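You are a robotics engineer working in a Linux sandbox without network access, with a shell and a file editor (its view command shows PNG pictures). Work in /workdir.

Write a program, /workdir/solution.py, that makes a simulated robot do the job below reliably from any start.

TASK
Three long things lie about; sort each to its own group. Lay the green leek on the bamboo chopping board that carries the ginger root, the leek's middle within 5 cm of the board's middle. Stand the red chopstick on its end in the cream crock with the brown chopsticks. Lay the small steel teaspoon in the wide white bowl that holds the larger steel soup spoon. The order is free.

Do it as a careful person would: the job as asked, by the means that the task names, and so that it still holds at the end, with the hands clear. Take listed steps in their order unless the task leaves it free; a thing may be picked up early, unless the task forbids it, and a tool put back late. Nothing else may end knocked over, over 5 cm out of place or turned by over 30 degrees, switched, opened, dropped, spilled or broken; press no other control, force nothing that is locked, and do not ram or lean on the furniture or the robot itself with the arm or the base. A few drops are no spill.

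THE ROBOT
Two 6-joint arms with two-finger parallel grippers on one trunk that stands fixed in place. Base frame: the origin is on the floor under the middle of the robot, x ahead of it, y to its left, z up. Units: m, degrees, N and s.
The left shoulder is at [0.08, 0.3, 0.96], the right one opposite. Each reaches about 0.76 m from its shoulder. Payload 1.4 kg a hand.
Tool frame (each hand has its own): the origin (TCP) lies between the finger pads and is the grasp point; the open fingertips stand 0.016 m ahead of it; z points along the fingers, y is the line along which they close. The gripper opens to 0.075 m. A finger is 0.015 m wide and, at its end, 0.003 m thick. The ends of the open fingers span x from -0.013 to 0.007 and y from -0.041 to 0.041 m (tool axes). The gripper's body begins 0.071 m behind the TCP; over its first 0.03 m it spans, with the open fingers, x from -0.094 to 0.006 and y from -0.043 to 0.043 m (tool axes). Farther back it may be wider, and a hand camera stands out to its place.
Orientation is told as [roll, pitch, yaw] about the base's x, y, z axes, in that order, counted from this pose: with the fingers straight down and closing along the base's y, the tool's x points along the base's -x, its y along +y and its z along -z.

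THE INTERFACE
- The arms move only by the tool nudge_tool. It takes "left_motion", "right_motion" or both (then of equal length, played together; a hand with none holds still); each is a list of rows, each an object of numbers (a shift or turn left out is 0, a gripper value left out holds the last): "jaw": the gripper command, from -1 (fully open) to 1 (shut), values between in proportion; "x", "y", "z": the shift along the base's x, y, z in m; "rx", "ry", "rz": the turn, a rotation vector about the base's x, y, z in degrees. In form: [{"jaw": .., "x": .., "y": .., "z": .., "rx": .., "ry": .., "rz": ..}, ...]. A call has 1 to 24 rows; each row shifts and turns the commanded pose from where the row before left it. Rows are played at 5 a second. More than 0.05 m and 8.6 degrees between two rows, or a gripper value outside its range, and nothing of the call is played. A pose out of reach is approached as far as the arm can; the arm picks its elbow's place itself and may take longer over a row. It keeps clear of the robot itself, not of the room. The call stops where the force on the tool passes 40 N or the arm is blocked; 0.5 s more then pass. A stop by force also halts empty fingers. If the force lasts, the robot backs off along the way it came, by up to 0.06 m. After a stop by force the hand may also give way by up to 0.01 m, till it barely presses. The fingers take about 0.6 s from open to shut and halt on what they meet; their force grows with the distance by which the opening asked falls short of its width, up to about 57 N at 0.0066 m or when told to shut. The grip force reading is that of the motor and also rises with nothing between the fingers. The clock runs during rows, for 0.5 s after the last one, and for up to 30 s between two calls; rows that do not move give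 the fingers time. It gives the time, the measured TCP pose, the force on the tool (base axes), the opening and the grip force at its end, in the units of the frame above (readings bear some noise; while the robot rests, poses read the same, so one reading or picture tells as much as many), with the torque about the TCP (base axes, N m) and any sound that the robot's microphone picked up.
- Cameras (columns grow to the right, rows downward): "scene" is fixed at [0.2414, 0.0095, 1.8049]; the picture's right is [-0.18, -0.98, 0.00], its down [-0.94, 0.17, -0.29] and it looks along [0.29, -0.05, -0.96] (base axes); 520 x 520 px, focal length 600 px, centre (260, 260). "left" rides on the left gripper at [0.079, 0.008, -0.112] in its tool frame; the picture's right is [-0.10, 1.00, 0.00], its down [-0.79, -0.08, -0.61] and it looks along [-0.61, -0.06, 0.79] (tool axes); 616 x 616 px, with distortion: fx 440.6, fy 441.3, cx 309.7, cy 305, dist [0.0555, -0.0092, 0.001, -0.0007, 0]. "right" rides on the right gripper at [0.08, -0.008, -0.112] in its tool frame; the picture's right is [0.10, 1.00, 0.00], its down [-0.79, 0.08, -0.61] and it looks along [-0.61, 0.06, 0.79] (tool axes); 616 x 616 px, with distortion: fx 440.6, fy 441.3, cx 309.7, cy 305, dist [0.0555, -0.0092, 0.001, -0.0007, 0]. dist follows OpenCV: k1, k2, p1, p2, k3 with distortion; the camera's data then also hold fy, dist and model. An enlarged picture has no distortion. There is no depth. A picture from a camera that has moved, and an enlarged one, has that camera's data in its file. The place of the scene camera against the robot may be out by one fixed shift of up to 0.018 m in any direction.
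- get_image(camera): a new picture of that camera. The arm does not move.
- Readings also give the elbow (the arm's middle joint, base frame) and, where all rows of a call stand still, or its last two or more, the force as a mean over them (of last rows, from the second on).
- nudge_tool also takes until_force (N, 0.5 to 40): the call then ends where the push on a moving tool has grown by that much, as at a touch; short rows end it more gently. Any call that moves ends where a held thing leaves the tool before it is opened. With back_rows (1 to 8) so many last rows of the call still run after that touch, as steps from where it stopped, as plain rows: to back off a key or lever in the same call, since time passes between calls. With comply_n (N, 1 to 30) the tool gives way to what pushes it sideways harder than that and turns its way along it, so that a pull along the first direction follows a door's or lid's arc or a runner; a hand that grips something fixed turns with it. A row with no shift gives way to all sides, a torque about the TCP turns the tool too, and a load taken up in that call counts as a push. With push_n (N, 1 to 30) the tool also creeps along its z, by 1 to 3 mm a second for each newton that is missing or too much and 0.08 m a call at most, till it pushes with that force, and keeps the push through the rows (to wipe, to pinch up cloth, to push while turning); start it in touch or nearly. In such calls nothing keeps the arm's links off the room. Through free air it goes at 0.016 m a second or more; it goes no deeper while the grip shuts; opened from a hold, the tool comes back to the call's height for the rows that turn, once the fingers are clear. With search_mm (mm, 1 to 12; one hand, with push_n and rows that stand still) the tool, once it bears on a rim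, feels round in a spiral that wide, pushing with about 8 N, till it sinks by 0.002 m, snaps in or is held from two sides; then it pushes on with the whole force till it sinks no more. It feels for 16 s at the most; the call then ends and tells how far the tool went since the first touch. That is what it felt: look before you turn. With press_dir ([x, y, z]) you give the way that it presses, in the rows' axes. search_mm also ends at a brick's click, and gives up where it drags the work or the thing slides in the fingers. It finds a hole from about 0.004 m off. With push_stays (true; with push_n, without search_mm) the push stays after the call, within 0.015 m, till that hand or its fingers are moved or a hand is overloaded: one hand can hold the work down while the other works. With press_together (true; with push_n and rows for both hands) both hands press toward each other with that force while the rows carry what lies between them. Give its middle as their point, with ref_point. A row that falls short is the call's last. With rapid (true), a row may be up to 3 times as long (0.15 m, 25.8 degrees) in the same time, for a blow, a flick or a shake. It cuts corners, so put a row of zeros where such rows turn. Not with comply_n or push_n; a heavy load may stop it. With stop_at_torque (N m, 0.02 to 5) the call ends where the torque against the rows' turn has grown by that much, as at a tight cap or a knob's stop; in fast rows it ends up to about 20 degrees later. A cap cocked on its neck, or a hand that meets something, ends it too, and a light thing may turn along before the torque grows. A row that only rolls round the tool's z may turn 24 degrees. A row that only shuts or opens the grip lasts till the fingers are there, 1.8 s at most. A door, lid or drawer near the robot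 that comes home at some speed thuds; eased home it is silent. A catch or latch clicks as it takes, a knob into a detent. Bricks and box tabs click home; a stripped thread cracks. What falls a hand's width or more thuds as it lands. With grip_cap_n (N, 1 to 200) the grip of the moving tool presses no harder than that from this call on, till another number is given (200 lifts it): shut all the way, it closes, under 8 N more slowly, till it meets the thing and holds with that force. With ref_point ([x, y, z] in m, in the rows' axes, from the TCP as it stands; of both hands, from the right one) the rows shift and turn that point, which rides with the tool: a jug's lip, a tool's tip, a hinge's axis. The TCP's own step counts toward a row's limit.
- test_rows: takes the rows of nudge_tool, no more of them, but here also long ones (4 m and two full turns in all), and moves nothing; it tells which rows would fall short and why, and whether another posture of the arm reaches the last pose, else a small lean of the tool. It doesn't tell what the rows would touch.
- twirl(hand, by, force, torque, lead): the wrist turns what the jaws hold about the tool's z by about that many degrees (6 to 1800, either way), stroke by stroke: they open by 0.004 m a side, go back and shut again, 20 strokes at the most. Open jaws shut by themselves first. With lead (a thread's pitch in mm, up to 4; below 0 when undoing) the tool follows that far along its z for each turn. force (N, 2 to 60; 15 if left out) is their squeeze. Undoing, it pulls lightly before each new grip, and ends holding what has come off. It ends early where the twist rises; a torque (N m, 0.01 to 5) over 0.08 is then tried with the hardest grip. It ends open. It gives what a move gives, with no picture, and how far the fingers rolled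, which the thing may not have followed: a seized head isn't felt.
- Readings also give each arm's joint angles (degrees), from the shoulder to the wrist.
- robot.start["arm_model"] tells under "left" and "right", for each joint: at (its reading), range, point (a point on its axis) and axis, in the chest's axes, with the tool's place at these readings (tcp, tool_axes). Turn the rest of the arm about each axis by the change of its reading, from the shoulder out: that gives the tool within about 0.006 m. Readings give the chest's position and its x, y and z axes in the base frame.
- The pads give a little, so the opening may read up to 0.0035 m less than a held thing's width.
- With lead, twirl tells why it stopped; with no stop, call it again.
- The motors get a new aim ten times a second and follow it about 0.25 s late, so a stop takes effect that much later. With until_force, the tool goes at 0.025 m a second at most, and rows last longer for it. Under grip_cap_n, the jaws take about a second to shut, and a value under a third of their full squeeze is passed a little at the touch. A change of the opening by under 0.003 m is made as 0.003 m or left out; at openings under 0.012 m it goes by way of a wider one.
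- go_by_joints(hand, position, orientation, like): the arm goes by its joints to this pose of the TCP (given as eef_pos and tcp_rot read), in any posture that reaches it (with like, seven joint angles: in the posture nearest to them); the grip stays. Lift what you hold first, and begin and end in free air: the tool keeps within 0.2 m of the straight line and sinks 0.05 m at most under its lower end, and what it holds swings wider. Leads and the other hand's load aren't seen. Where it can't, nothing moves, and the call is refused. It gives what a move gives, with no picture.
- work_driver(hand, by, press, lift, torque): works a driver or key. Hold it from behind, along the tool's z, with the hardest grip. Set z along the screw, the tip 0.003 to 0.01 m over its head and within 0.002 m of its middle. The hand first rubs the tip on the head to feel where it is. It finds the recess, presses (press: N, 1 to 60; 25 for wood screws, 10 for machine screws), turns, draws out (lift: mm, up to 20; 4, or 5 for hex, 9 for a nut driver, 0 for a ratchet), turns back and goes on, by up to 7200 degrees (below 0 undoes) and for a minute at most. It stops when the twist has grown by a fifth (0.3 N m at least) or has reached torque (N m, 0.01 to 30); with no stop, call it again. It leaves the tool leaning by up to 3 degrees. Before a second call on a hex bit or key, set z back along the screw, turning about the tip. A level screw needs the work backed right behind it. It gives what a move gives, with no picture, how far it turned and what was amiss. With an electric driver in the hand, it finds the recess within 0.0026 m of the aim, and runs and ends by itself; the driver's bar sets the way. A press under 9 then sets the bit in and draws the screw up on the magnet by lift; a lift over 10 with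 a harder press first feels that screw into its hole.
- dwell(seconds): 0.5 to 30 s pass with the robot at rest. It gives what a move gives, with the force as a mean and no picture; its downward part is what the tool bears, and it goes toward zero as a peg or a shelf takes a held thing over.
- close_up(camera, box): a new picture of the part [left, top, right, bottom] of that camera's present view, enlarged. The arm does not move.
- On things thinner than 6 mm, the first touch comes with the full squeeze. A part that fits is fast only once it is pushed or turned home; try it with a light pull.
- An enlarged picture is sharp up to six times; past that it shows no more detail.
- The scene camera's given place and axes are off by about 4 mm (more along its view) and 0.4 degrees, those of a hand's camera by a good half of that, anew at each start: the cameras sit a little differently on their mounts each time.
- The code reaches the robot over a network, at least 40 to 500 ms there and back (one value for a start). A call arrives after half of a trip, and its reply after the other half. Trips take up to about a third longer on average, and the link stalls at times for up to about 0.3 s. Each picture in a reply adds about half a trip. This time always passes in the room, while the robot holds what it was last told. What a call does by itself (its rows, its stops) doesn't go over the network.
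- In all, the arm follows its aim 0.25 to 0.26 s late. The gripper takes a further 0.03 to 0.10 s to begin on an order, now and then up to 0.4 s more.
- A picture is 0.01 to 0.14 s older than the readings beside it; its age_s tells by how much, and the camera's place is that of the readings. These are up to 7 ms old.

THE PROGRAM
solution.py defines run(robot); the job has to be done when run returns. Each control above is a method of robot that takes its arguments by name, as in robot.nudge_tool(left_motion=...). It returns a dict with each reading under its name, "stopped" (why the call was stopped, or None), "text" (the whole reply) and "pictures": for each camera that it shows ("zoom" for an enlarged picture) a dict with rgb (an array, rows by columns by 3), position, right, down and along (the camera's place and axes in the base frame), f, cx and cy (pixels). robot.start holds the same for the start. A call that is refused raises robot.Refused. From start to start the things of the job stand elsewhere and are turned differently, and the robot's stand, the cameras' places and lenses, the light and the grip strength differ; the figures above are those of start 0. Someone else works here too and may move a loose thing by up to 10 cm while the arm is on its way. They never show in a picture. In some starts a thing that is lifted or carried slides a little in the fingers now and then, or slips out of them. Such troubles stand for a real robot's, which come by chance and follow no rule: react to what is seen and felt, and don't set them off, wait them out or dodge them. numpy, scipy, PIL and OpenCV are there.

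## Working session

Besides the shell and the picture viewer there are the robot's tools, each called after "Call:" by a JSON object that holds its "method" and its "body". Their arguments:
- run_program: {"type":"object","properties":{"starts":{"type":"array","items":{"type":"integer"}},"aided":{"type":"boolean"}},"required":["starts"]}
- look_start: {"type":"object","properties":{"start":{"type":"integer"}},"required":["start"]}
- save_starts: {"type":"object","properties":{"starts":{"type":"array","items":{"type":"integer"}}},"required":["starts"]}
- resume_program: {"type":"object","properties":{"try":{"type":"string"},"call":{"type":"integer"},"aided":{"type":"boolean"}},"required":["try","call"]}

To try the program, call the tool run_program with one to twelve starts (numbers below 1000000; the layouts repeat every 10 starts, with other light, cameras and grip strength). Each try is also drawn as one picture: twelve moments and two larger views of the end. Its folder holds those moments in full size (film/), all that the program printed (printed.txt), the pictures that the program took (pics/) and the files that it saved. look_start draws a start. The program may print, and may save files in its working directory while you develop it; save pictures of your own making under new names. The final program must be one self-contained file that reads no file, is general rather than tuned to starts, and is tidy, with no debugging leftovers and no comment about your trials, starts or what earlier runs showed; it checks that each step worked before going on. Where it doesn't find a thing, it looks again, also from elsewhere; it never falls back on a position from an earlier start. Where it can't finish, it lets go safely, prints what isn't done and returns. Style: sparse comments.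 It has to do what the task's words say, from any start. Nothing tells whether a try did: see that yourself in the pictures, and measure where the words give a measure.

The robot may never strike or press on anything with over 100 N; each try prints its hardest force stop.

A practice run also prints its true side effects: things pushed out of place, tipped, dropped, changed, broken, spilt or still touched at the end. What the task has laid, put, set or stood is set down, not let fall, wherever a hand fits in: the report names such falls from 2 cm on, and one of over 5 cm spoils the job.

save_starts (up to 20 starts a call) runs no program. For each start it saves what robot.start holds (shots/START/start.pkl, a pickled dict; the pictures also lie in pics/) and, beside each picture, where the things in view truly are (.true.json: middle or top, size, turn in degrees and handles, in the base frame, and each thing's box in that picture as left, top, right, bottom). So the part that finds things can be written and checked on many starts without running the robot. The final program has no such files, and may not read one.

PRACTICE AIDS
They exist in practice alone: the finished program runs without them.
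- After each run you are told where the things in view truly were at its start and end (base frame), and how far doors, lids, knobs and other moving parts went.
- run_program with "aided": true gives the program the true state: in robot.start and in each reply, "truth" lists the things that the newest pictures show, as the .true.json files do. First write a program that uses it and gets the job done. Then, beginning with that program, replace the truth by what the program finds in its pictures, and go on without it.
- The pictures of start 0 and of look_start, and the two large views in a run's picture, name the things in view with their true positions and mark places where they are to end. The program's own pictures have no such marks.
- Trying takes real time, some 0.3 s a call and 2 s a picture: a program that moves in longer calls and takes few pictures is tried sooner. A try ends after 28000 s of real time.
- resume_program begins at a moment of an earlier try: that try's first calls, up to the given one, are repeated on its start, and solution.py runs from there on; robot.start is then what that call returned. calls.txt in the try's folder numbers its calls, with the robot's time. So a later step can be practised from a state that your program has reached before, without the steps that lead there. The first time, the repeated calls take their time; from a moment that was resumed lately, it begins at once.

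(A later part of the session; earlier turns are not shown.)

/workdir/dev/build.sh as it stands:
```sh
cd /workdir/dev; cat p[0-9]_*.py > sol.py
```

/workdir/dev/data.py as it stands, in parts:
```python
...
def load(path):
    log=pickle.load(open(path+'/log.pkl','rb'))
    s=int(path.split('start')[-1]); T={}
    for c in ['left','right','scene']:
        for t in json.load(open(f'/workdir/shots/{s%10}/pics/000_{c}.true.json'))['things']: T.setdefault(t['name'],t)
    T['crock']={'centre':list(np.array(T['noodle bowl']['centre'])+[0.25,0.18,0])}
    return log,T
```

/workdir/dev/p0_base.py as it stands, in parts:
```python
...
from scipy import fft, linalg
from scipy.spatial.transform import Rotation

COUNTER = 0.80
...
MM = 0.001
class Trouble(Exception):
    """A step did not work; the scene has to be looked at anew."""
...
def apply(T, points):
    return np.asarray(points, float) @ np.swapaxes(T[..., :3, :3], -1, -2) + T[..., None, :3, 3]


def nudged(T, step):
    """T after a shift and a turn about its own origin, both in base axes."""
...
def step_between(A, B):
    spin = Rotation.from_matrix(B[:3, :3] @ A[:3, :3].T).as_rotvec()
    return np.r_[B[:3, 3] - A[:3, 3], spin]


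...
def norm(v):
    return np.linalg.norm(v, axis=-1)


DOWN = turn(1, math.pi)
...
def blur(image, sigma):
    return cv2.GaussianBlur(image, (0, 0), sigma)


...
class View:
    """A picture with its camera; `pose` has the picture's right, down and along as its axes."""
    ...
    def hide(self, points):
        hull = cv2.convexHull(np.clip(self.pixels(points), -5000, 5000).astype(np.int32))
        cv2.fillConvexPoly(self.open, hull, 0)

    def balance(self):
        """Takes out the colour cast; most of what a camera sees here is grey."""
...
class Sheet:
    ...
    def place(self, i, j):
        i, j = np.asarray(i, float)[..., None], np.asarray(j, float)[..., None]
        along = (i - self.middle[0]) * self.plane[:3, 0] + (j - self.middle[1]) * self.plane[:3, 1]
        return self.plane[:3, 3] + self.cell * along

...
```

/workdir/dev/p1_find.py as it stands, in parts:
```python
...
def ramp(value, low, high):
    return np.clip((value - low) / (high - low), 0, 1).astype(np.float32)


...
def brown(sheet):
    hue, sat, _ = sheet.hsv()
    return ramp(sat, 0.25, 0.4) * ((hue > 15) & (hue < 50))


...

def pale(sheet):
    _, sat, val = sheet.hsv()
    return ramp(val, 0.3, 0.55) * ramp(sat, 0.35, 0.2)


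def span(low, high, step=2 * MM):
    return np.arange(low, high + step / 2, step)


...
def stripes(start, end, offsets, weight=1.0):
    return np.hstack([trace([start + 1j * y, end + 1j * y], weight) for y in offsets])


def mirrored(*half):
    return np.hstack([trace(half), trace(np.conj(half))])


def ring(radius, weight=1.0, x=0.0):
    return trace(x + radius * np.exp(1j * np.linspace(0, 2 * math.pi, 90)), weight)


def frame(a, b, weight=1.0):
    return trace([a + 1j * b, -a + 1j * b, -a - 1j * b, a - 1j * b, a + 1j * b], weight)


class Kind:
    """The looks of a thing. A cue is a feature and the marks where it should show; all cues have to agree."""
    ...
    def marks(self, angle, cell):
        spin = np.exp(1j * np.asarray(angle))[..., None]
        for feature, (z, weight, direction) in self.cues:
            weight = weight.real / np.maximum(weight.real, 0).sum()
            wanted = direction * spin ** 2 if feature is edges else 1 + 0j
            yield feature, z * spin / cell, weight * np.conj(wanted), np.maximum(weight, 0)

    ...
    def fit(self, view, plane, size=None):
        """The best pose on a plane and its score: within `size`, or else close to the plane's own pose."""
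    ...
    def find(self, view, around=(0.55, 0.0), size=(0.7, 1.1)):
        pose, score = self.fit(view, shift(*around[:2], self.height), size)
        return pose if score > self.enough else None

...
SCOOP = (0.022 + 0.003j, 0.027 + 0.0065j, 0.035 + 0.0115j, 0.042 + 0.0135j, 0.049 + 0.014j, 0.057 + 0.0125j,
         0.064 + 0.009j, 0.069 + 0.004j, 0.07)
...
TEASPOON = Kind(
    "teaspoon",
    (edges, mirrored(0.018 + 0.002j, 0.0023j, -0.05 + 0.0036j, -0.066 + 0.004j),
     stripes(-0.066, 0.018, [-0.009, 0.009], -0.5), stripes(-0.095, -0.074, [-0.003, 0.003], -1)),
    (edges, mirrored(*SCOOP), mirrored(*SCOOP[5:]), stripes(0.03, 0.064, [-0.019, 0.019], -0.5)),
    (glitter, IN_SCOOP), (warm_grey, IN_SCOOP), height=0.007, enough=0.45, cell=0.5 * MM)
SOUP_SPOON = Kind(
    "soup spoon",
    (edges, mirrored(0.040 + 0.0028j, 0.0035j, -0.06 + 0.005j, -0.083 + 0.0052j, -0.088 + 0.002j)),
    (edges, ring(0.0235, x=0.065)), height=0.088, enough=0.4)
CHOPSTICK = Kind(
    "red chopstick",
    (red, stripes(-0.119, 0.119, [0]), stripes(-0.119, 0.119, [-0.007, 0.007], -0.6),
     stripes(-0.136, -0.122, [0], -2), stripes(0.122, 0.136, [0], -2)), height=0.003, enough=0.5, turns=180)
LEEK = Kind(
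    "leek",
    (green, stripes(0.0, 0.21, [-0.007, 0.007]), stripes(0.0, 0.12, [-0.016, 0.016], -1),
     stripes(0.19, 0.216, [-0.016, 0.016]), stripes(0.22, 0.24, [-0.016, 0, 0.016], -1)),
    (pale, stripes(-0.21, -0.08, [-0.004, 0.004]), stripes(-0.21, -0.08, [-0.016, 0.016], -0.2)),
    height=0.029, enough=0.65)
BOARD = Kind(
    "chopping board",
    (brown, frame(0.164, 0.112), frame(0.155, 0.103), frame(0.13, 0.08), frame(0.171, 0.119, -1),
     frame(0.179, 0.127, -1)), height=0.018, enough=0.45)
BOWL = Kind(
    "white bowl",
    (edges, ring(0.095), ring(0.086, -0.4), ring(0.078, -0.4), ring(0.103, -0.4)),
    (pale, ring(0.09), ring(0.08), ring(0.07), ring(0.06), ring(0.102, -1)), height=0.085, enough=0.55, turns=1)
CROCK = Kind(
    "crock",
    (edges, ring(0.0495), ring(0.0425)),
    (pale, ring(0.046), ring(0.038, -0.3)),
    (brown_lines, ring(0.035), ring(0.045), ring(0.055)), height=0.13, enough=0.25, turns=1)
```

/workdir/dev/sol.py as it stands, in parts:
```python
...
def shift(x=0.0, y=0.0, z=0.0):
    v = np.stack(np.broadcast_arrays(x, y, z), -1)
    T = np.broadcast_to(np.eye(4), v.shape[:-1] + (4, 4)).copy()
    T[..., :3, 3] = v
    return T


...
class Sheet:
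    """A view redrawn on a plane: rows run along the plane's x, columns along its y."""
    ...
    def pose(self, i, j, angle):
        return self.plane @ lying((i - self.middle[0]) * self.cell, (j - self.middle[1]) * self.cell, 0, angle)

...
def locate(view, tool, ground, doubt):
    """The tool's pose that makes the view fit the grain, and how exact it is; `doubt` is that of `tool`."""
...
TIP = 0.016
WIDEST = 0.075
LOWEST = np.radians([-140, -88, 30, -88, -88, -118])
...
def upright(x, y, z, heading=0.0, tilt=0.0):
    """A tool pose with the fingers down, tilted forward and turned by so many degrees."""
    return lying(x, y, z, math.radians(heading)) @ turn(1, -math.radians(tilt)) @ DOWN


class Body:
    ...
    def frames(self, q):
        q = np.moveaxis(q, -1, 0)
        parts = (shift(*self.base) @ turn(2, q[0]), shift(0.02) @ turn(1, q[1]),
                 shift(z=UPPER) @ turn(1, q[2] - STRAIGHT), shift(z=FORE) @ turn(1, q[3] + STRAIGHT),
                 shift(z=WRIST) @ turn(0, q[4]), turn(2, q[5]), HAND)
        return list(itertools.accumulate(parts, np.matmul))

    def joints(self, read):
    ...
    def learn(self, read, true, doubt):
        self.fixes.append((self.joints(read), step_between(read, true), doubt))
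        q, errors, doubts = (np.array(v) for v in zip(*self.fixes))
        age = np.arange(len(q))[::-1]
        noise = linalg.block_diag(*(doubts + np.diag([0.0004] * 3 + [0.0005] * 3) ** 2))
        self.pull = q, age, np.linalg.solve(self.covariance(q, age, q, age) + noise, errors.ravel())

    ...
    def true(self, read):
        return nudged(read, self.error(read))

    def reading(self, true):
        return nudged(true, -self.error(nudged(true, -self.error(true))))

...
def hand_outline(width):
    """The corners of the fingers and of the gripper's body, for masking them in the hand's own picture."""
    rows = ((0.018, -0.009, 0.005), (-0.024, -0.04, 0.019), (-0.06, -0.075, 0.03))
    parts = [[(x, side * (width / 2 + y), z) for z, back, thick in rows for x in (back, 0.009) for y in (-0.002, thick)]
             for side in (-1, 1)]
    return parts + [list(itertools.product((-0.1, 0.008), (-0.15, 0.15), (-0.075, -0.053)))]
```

View /workdir/v/z.png

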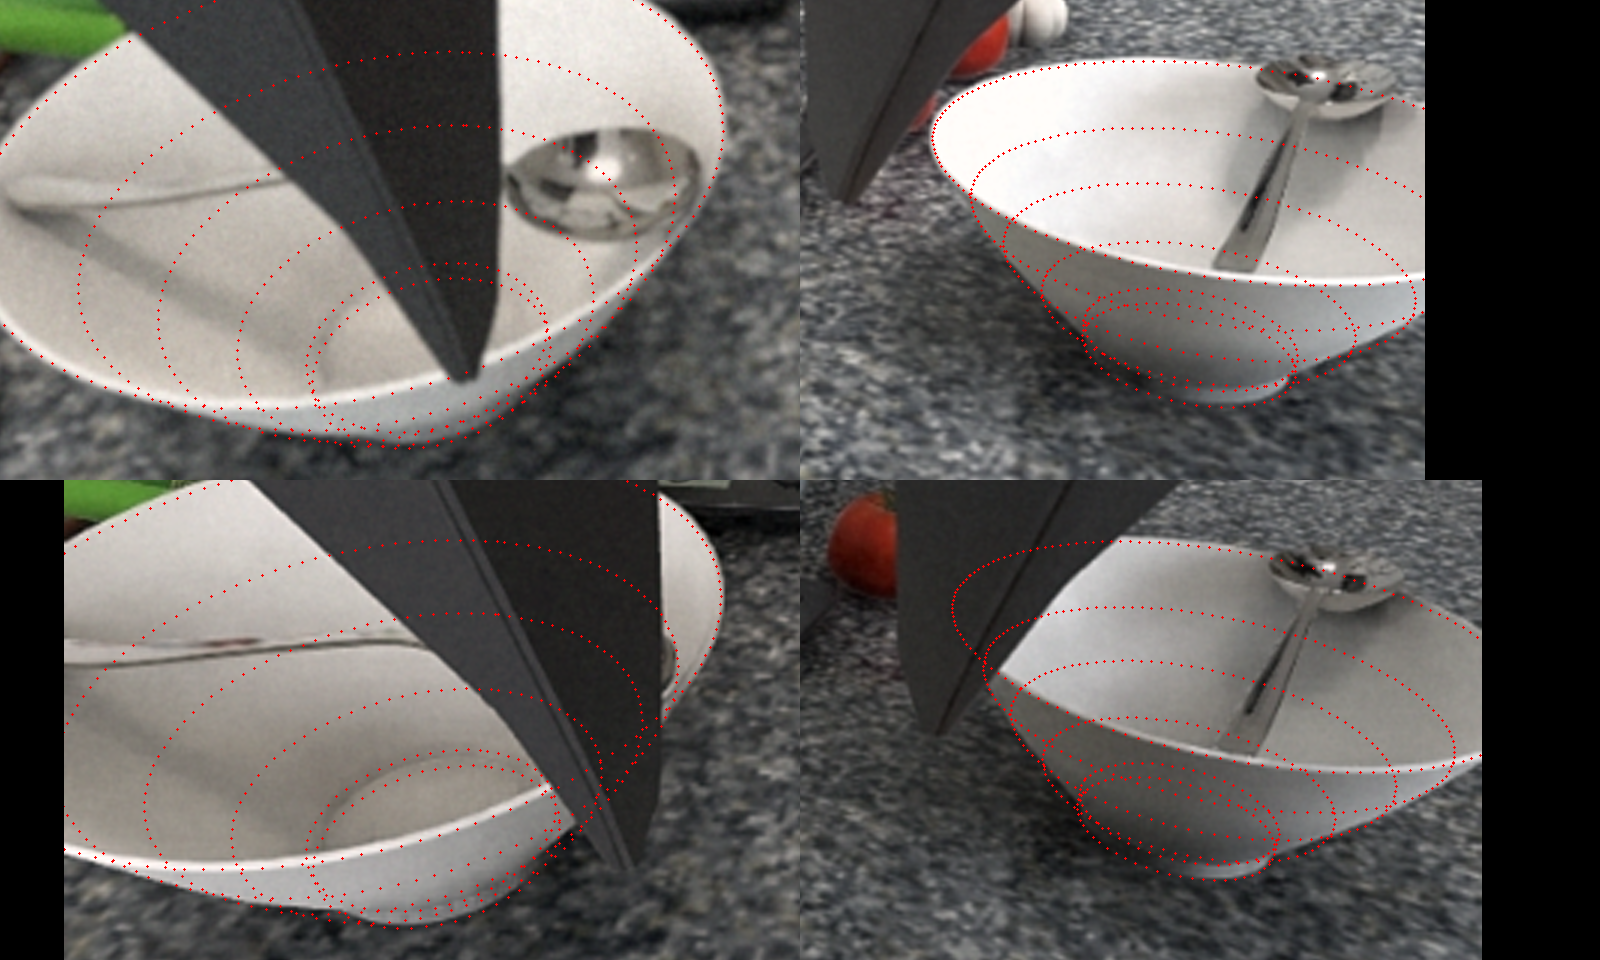

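```bash
cd /workdir; python -c "
import json;d=json.load(open('shots/0/pics/000_scene.true.json'));print({k:v for k,v in d.items() if k!='things'})"; cd dev; cat > show3.py <<'E'
import pickle,p0_base
from sol import *
p0_base.View=View
D=pickle.load(open('cache.pkl','rb'))
ims=[]
for s in (3,7,5):
    v,T,h,st=D[s]; b=T['bamboo chopping board']['centre']; print(v.pose[:3,3]-b)
    sh=Sheet(v,shift(b[0]+0.05,b[1]+0.15,0.818),(0.5,0.5)); ims.append(np.clip(sh.rgb*sh.seen[...,None],0,255).astype(np.uint8)[::-1,::-1])
log=pickle.load(open('../runs/004_start0/log.pkl','rb')); L=[r for t,r in log if t=='left']
row=[cv2.resize(L[i]['pictures']['left']['rgb'],(501,501))[::-1,::-1] for i in (0,1,8)]
cv2.imwrite('../v/z.png',np.vstack([np.hstack(ims),np.hstack(row)])[...,::-1])
for t,r in log:
    if t=='right' and r['right_eef_pos'][2]<0.9: print(r['right_eef_pos'],r['right_wrist_force'],r['right_grip_width'])
E
python show3.py
```

```text
{'time_s': 0.0}
[ 1.0000e-04 -3.1200e-02  1.0307e+00]
[-0.1311 -0.374   0.9973]
[-0.0846 -0.3025  1.016 ]
[0.4191, -0.0499, 0.8632] [-0.3, 0.7, 0.1] 0.075
[0.4188, -0.0509, 0.8471] [-6.1, -2.3, -1.1] 0.0381
[0.4216, -0.0528, 0.8635] [-5.0, -3.9, -1.5] 0.0189
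[0.4191, -0.0497, 0.8547] [5.6, 3.8, -0.2] 0.0
[0.4199, -0.0496, 0.8654] [3.4, 2.5, 0.2] 0.075
[0.4994, -0.0386, 0.883] [0.9, 1.0, 0.4] 0.075
```

View /workdir/v/z.png

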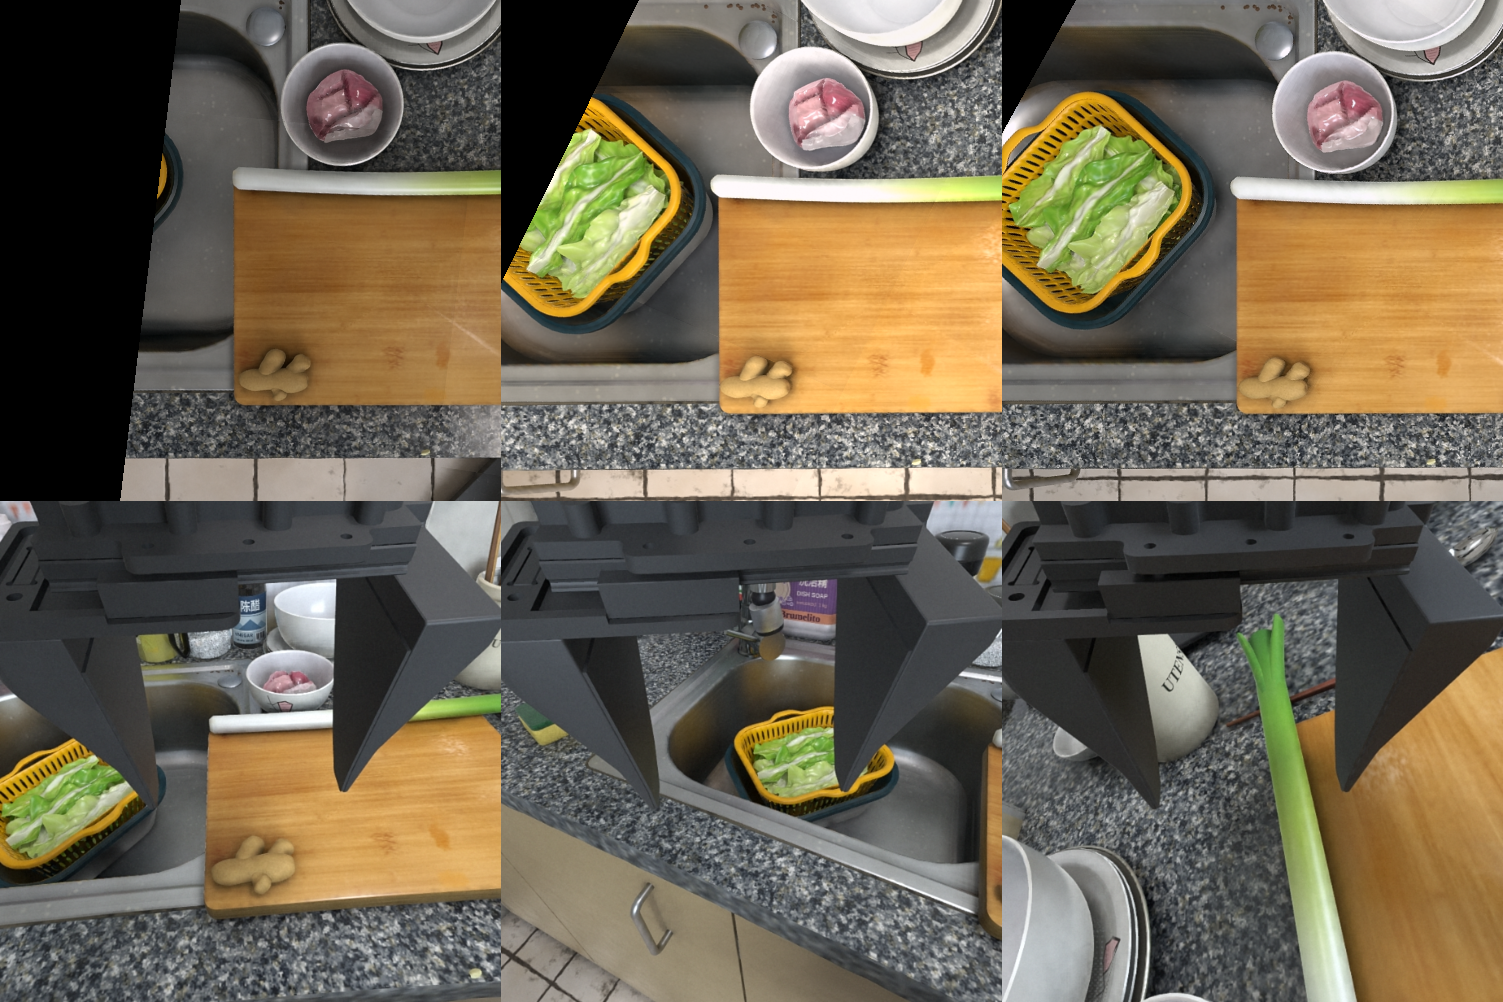

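```bash
cd /workdir/dev; sed -i 's/^from scipy.spatial.transform import Rotation/from scipy.spatial import cKDTree\nfrom scipy.spatial.transform import Rotation/' p0_base.py
sed -i 's/height=0.13, enough=0.25, turns=1/height=0.133, enough=0.27, turns=1/' p1_find.py
cat > p4_room.py <<'E'


# ---------------------------------------------------------------- keeping clear

def rod(a, b, step=4 * MM):
    return np.linspace(a, b, int(norm(np.subtract(a, b)) / step) + 2)


def flat(marks, z=0.0):
    return np.stack(np.broadcast_arrays(marks[0].real, marks[0].imag, z), -1)[::2]


def lathe(*profile):
    return np.vstack([flat(ring(r), z) for a, b in zip(profile, profile[1:]) for r, z in rod(a, b)])


BOWL_WALL = ((0.004, -0.076), (0.031, -0.076), (0.049, -0.064), (0.064, -0.044), (0.0775, -0.024), (0.0935, -0.001))

# Each shape is a cloud of balls of one radius, in the thing's own frame.
SHAPES = {
    TEASPOON: (np.vstack([rod((-0.068, 0, -0.003), (0.018, 0, 0.003)), rod((0.035, 0, -0.004), (0.06, 0, -0.004)),
                          flat(mirrored(*SCOOP), 0.002) * (0.96, 0.8, 1)]), 0.003),
    SOUP_SPOON: (np.vstack([rod((-0.083, 0, -0.003), (0.04, 0, 0.005)), flat(ring(0.017, x=0.065), 0.004),
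                            rod((0.05, 0, -0.003), (0.08, 0, -0.003))]), 0.007),
    CHOPSTICK: (rod((-0.117, 0, 0), (0.117, 0, 0)), 0.003),
    LEEK: (np.vstack([rod((-0.207, 0, 0), (0.15, 0, 0))] + [rod((0.15, 0, 0), (0.21, y, 0)) for y in (-0.011, 0.011)]),
           0.0115),
    BOARD: (np.vstack([flat(stripes(-0.164, 0.164, span(-0.112, 0.112, 4 * MM)), -0.003),
                       flat(frame(0.164, 0.112), -0.012)]), 0.003),
    GINGER: (np.vstack([flat(ring(0.024)), flat(ring(0.01))]), 0.011),
    BOWL: (lathe(*BOWL_WALL), 0.002),
    CROCK: (lathe((0.047, -0.13), (0.047, -0.003)), 0.004),
    BROWN_STICKS: (lathe((0.04, 0.0), (0.068, 0.112), (0.01, 0.112)), 0.004),
}


def hand_balls(width):
    """Balls (x, y, z, radius) that cover a hand; those of the fingers come first."""
    balls = []
    for depth in (0.002, 0.007, 0.013, 0.02, 0.028, 0.037, 0.046, 0.056):
        radius = 0.002 + 0.16 * depth
        back = np.interp(depth, (0, 0.025, 0.04, 0.05, 0.058), (0.007, 0.022, 0.038, 0.058, 0.098))
        for x in np.linspace(radius - back, 0.007 - radius, int((back + 0.007) / radius / 1.7) + 1):
            balls += [(x, side * (width / 2 + radius), TIP - depth, radius) for side in (-1, 1)]
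    balls += [(x, y, -0.072, 0.02) for x in (-0.077, -0.055, -0.033, -0.011) for y in (-0.028, 0, 0.028)]
    balls += [(-0.044, 0, z, 0.034) for z in (-0.1, -0.135, -0.17, -0.2)]
    return np.array(balls + [(x, 0, -0.112, 0.016) for x in (0.01, 0.035, 0.06)] + [(0.082, 0, -0.116, 0.026)])


def thing_balls(kind, pose=np.eye(4)):
    points, radius = SHAPES[kind]
    return np.c_[apply(pose, points), np.full(len(points), radius)]


class Room:
    FAR = 0.08

    def __init__(self, clouds):
        self.clouds = [(cKDTree(points), radius) for points, radius in clouds]

    def gap(self, poses, balls, floor=True):
        """The free space round the balls at each of the poses; fingertips may meet the counter."""
        centres = apply(poses, balls[:, :3])
        gaps = np.full(centres.shape[:-1], self.FAR)
        for tree, radius in self.clouds:
            close = ((centres > tree.mins - self.FAR) & (centres < tree.maxes + self.FAR)).all(-1)
            distance = tree.query(centres[close], distance_upper_bound=self.FAR)[0] - radius
            gaps[close] = np.minimum(gaps[close], distance)
        if floor:
            gaps = np.minimum(gaps, np.where(balls[:, 3] > 0.007, centres[..., 2] - COUNTER, self.FAR))
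        return (gaps - balls[:, 3]).min(-1)
E
cat > p5_move.py <<'E'


# ---------------------------------------------------------------- moving

class Arm(Body):
    """Moves one arm to true poses. `read` and `aim` are in the robot's own terms."""

    def __init__(self, robot, side):
        super().__init__(robot.start, side)
        self.robot, self.side, self.sign = robot, side, 1 if side == "left" else -1
        self.take(robot.start)
        self.aim = self.read
        self.mount = np.linalg.inv(self.read) @ View(robot.start["pictures"][side]).pose
        self.home = upright(0.22, 0.55 * self.sign, 1.0, 45 * self.sign, 10)
        self.load = self.hold = None

    @property
    def pose(self):
        return self.true(self.read)

    def take(self, reply):
        self.read = shift(*reply[self.side + "_eef_pos"])
        self.read[:3, :3] = Rotation.from_euler("xyz", reply[self.side + "_tcp_rot"], degrees=True).as_matrix()
        self.read = self.read @ DOWN
        self.width = reply[self.side + "_grip_width"]

    def balls(self):
        hand = hand_balls(self.width)
        return np.vstack([hand, thing_balls(self.load, self.hold)]) if self.load else hand

    def look(self, ground):
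        """A picture from the hand, with the camera in its true place."""
        view = View(self.robot.get_image(camera=self.side)["pictures"][self.side])
        self.read = view.pose @ np.linalg.inv(self.mount)
        for part in hand_outline(self.width):
            view.hide(apply(self.read, part))
        view.balance().pose = self.pose @ self.mount
        found = locate(view, self.pose, ground, np.diag([0.02] * 3 + [0.07] * 3) ** 2)
        if found:
            self.learn(self.read, *found)
        view.pose = self.pose @ self.mount
        return view

    def send(self, aims, jaw=None, **limits):
        """Plays a row for each aim and one more that stands still."""
        steps = [step_between(a, b) for a, b in zip([self.aim, *aims], [*aims, aims[-1]])]
        rows = [dict(zip(("x", "y", "z", "rx", "ry", "rz"), np.r_[s[:3], np.degrees(s[3:])].tolist())) for s in steps]
        if jaw is not None:
            rows[0]["jaw"] = jaw
        calls = math.ceil(len(rows) / 24)
        for part in np.array_split(np.array(rows), calls):
            reply = self.robot.nudge_tool(**{self.side + "_motion": list(part)}, **limits)
            self.take(reply)
            if self.load and self.width < EMPTY:
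                name, self.load, self.aim = self.load.name, None, self.read
                raise Trouble(f"the {name} slipped out of the fingers")
            if reply["stopped"]:
                self.aim = self.read
                raise Trouble(f"the {self.side} arm was stopped: {reply['stopped']}")
        self.aim = aims[-1]

    def follow(self, path, pace, steady=False):
        """Eases along path(0..1); `steady` keeps the lead that the aim has over the arm at the start."""
        probe = path(np.linspace(0, 1, 21))
        steps = np.array([step_between(a, b) for a, b in zip(probe, probe[1:])])
        rate = 20 * max(norm(steps[:, :3]).max() / pace, norm(steps[:, 3:]).max() / min(5 * pace, 0.12))
        s = np.linspace(0, 1, int(1.5 * rate) + 3)[1:]
        s = s * s * (3 - 2 * s)
        lead = step_between(probe[0], self.aim) * (1 - (0 if steady else 1) * s[:, None])
        self.send(nudged(path(s), lead))

    def settle(self, goal, within):
        for _ in range(5):
            miss = step_between(self.read, self.reading(goal))
            if norm(miss[:3]) < within and norm(miss[3:]) < 0.02:
                return
            aim = nudged(self.aim, miss * min(1, 0.02 / norm(miss[:3]), 0.1 / norm(miss[3:])))
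            if norm(step_between(self.read, aim)[:3]) > 0.03:
                return
            self.send([aim])

    def line(self, goal, pace=0.02, within=None, steady=False):
        start = self.read
        step = step_between(start, self.reading(goal))
        self.follow(lambda s: nudged(start, s[:, None] * step), pace, steady)
        if within:
            self.settle(goal, within)

    def travel(self, goal, room, within=None):
        """Goes by the joints, in as high an arc as is needed to stay clear."""
        q0, q1 = self.joints(self.read), self.joints(self.reading(goal))

        def arc(lift):
            def path(s):
                q = q0 + s[:, None] * (q1 - q0)
                q[:, 1] -= lift * (1 - (2 * s - 1) ** 4)
                return self.frames(q)[-1]
            return path

        paths, gaps = [arc(lift) for lift in (0, 0.08, 0.16, 0.28, 0.42, 0.6)], []
        for path in paths:
            along = room.gap(self.true(path(np.linspace(0, 1, 41))), self.balls())
            gaps.append(min(along.min(), 0.03, along[0] - 0.002, along[-1] - 0.002))
        if max(gaps) < min(0.004, along[0] - 0.003):
            raise Trouble(f"no free way for the {self.side} arm")
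        self.follow(paths[int(np.argmax(gaps))], 0.025 if self.load else 0.038)
        if within:
            self.settle(goal, within)

    def open(self, width):
        self.load = None
        self.send([self.aim] * 2, jaw=max(-1.0, 1 - 2 * width / WIDEST))

    def shut(self, force):
        self.send([self.aim] * 3, jaw=1.0, grip_cap_n=force)

    def withdraw(self):
        """Draws the hand away from what it let go: upward, or backward if the fingers lie level."""
        pose = self.pose
        along = pose[:3, 2]
        if along[2] > -0.5:
            self.line(shift(*(-0.07 * along[:2] / norm(along[:2])), 0.01) @ pose)
        elif pose[2, 3] < 0.93:
            self.line(shift(z=min(0.1, 0.95 - pose[2, 3])) @ pose)

    def merit(self, room, poses, balls, least=0.003):
        """Rates candidates, each a column of poses to pass, by free space and joint travel left."""
        slack = self.slack(poses).min(0)
        gap = np.full(slack.shape, -1.0)
        for row, _ in enumerate(poses):
            alive = (slack > 0.04) & ((gap > least) | (row == 0))
            here = room.gap(poses[row][alive], balls)
            gap[alive] = np.minimum(gap[alive], here) if row else here
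        return np.where(gap > least, np.minimum(gap, 0.02) + 0.04 * np.minimum(slack, 0.15), -np.inf)
E
python - <<'E'
s=open('p1_find.py').read()
s+='''GINGER = Kind(
    "ginger root",
    (lumps, ring(0.008), ring(0.018), ring(0.026)), height=0.029, enough=0.15, turns=1)
BROWN_STICKS = "brown chopsticks"
CHOPSTICK_END = Kind(
    "chopstick's end",
    (red, stripes(0.001, 0.11, [0]), stripes(0.0, 0.11, [-0.007, 0.007], -0.5), stripes(-0.016, -0.002, [0], -2)),
    height=0, enough=0.45, turns=180)
'''
s=s.replace('''def pale(sheet):''','''def lumps(sheet):
    grey = blur(sheet.grey(), 1)
    return ramp(blur(np.maximum(blur(grey, 6) - grey, 0), 3), 0.01, 0.06) * brown(sheet)


def pale(sheet):''')
open('p1_find.py','w').write(s)
E
sed -i 's/^WIDEST = 0.075/WIDEST = 0.075\nEMPTY = 0.0007/' p3_arm.py
cat > tging.py <<'E'
import pickle,time,sys,p0_base
from sol import *
p0_base.View=View
D=pickle.load(open('cache.pkl','rb'))
for s,(v,T,h,st) in D.items():
    b=BOARD.find(v); P,sc=GINGER.fit(v,b@shift(z=0.011),(0.32,0.22)); print(s,(P[:2,3]-T['ginger root']['centre'][:2]).round(3),round(sc,2))
E
sh build.sh; python tging.py
```

```text
0 [ 0.002 -0.016] 0.6
1 [ 0.01  -0.016] 0.57
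2 [ 0.011 -0.008] 0.57
3 [ 0.011 -0.011] 0.6
4 [ 0.005 -0.007] 0.56
5 [ 0.003 -0.01 ] 0.57
6 [ 0.004 -0.006] 0.61
7 [0.003 0.006] 0.6
8 [-0.01  -0.015] 0.62
9 [ 0.014 -0.012] 0.57
11 [ 0.012 -0.011] 0.57
14 [-0.012 -0.009] 0.59
```

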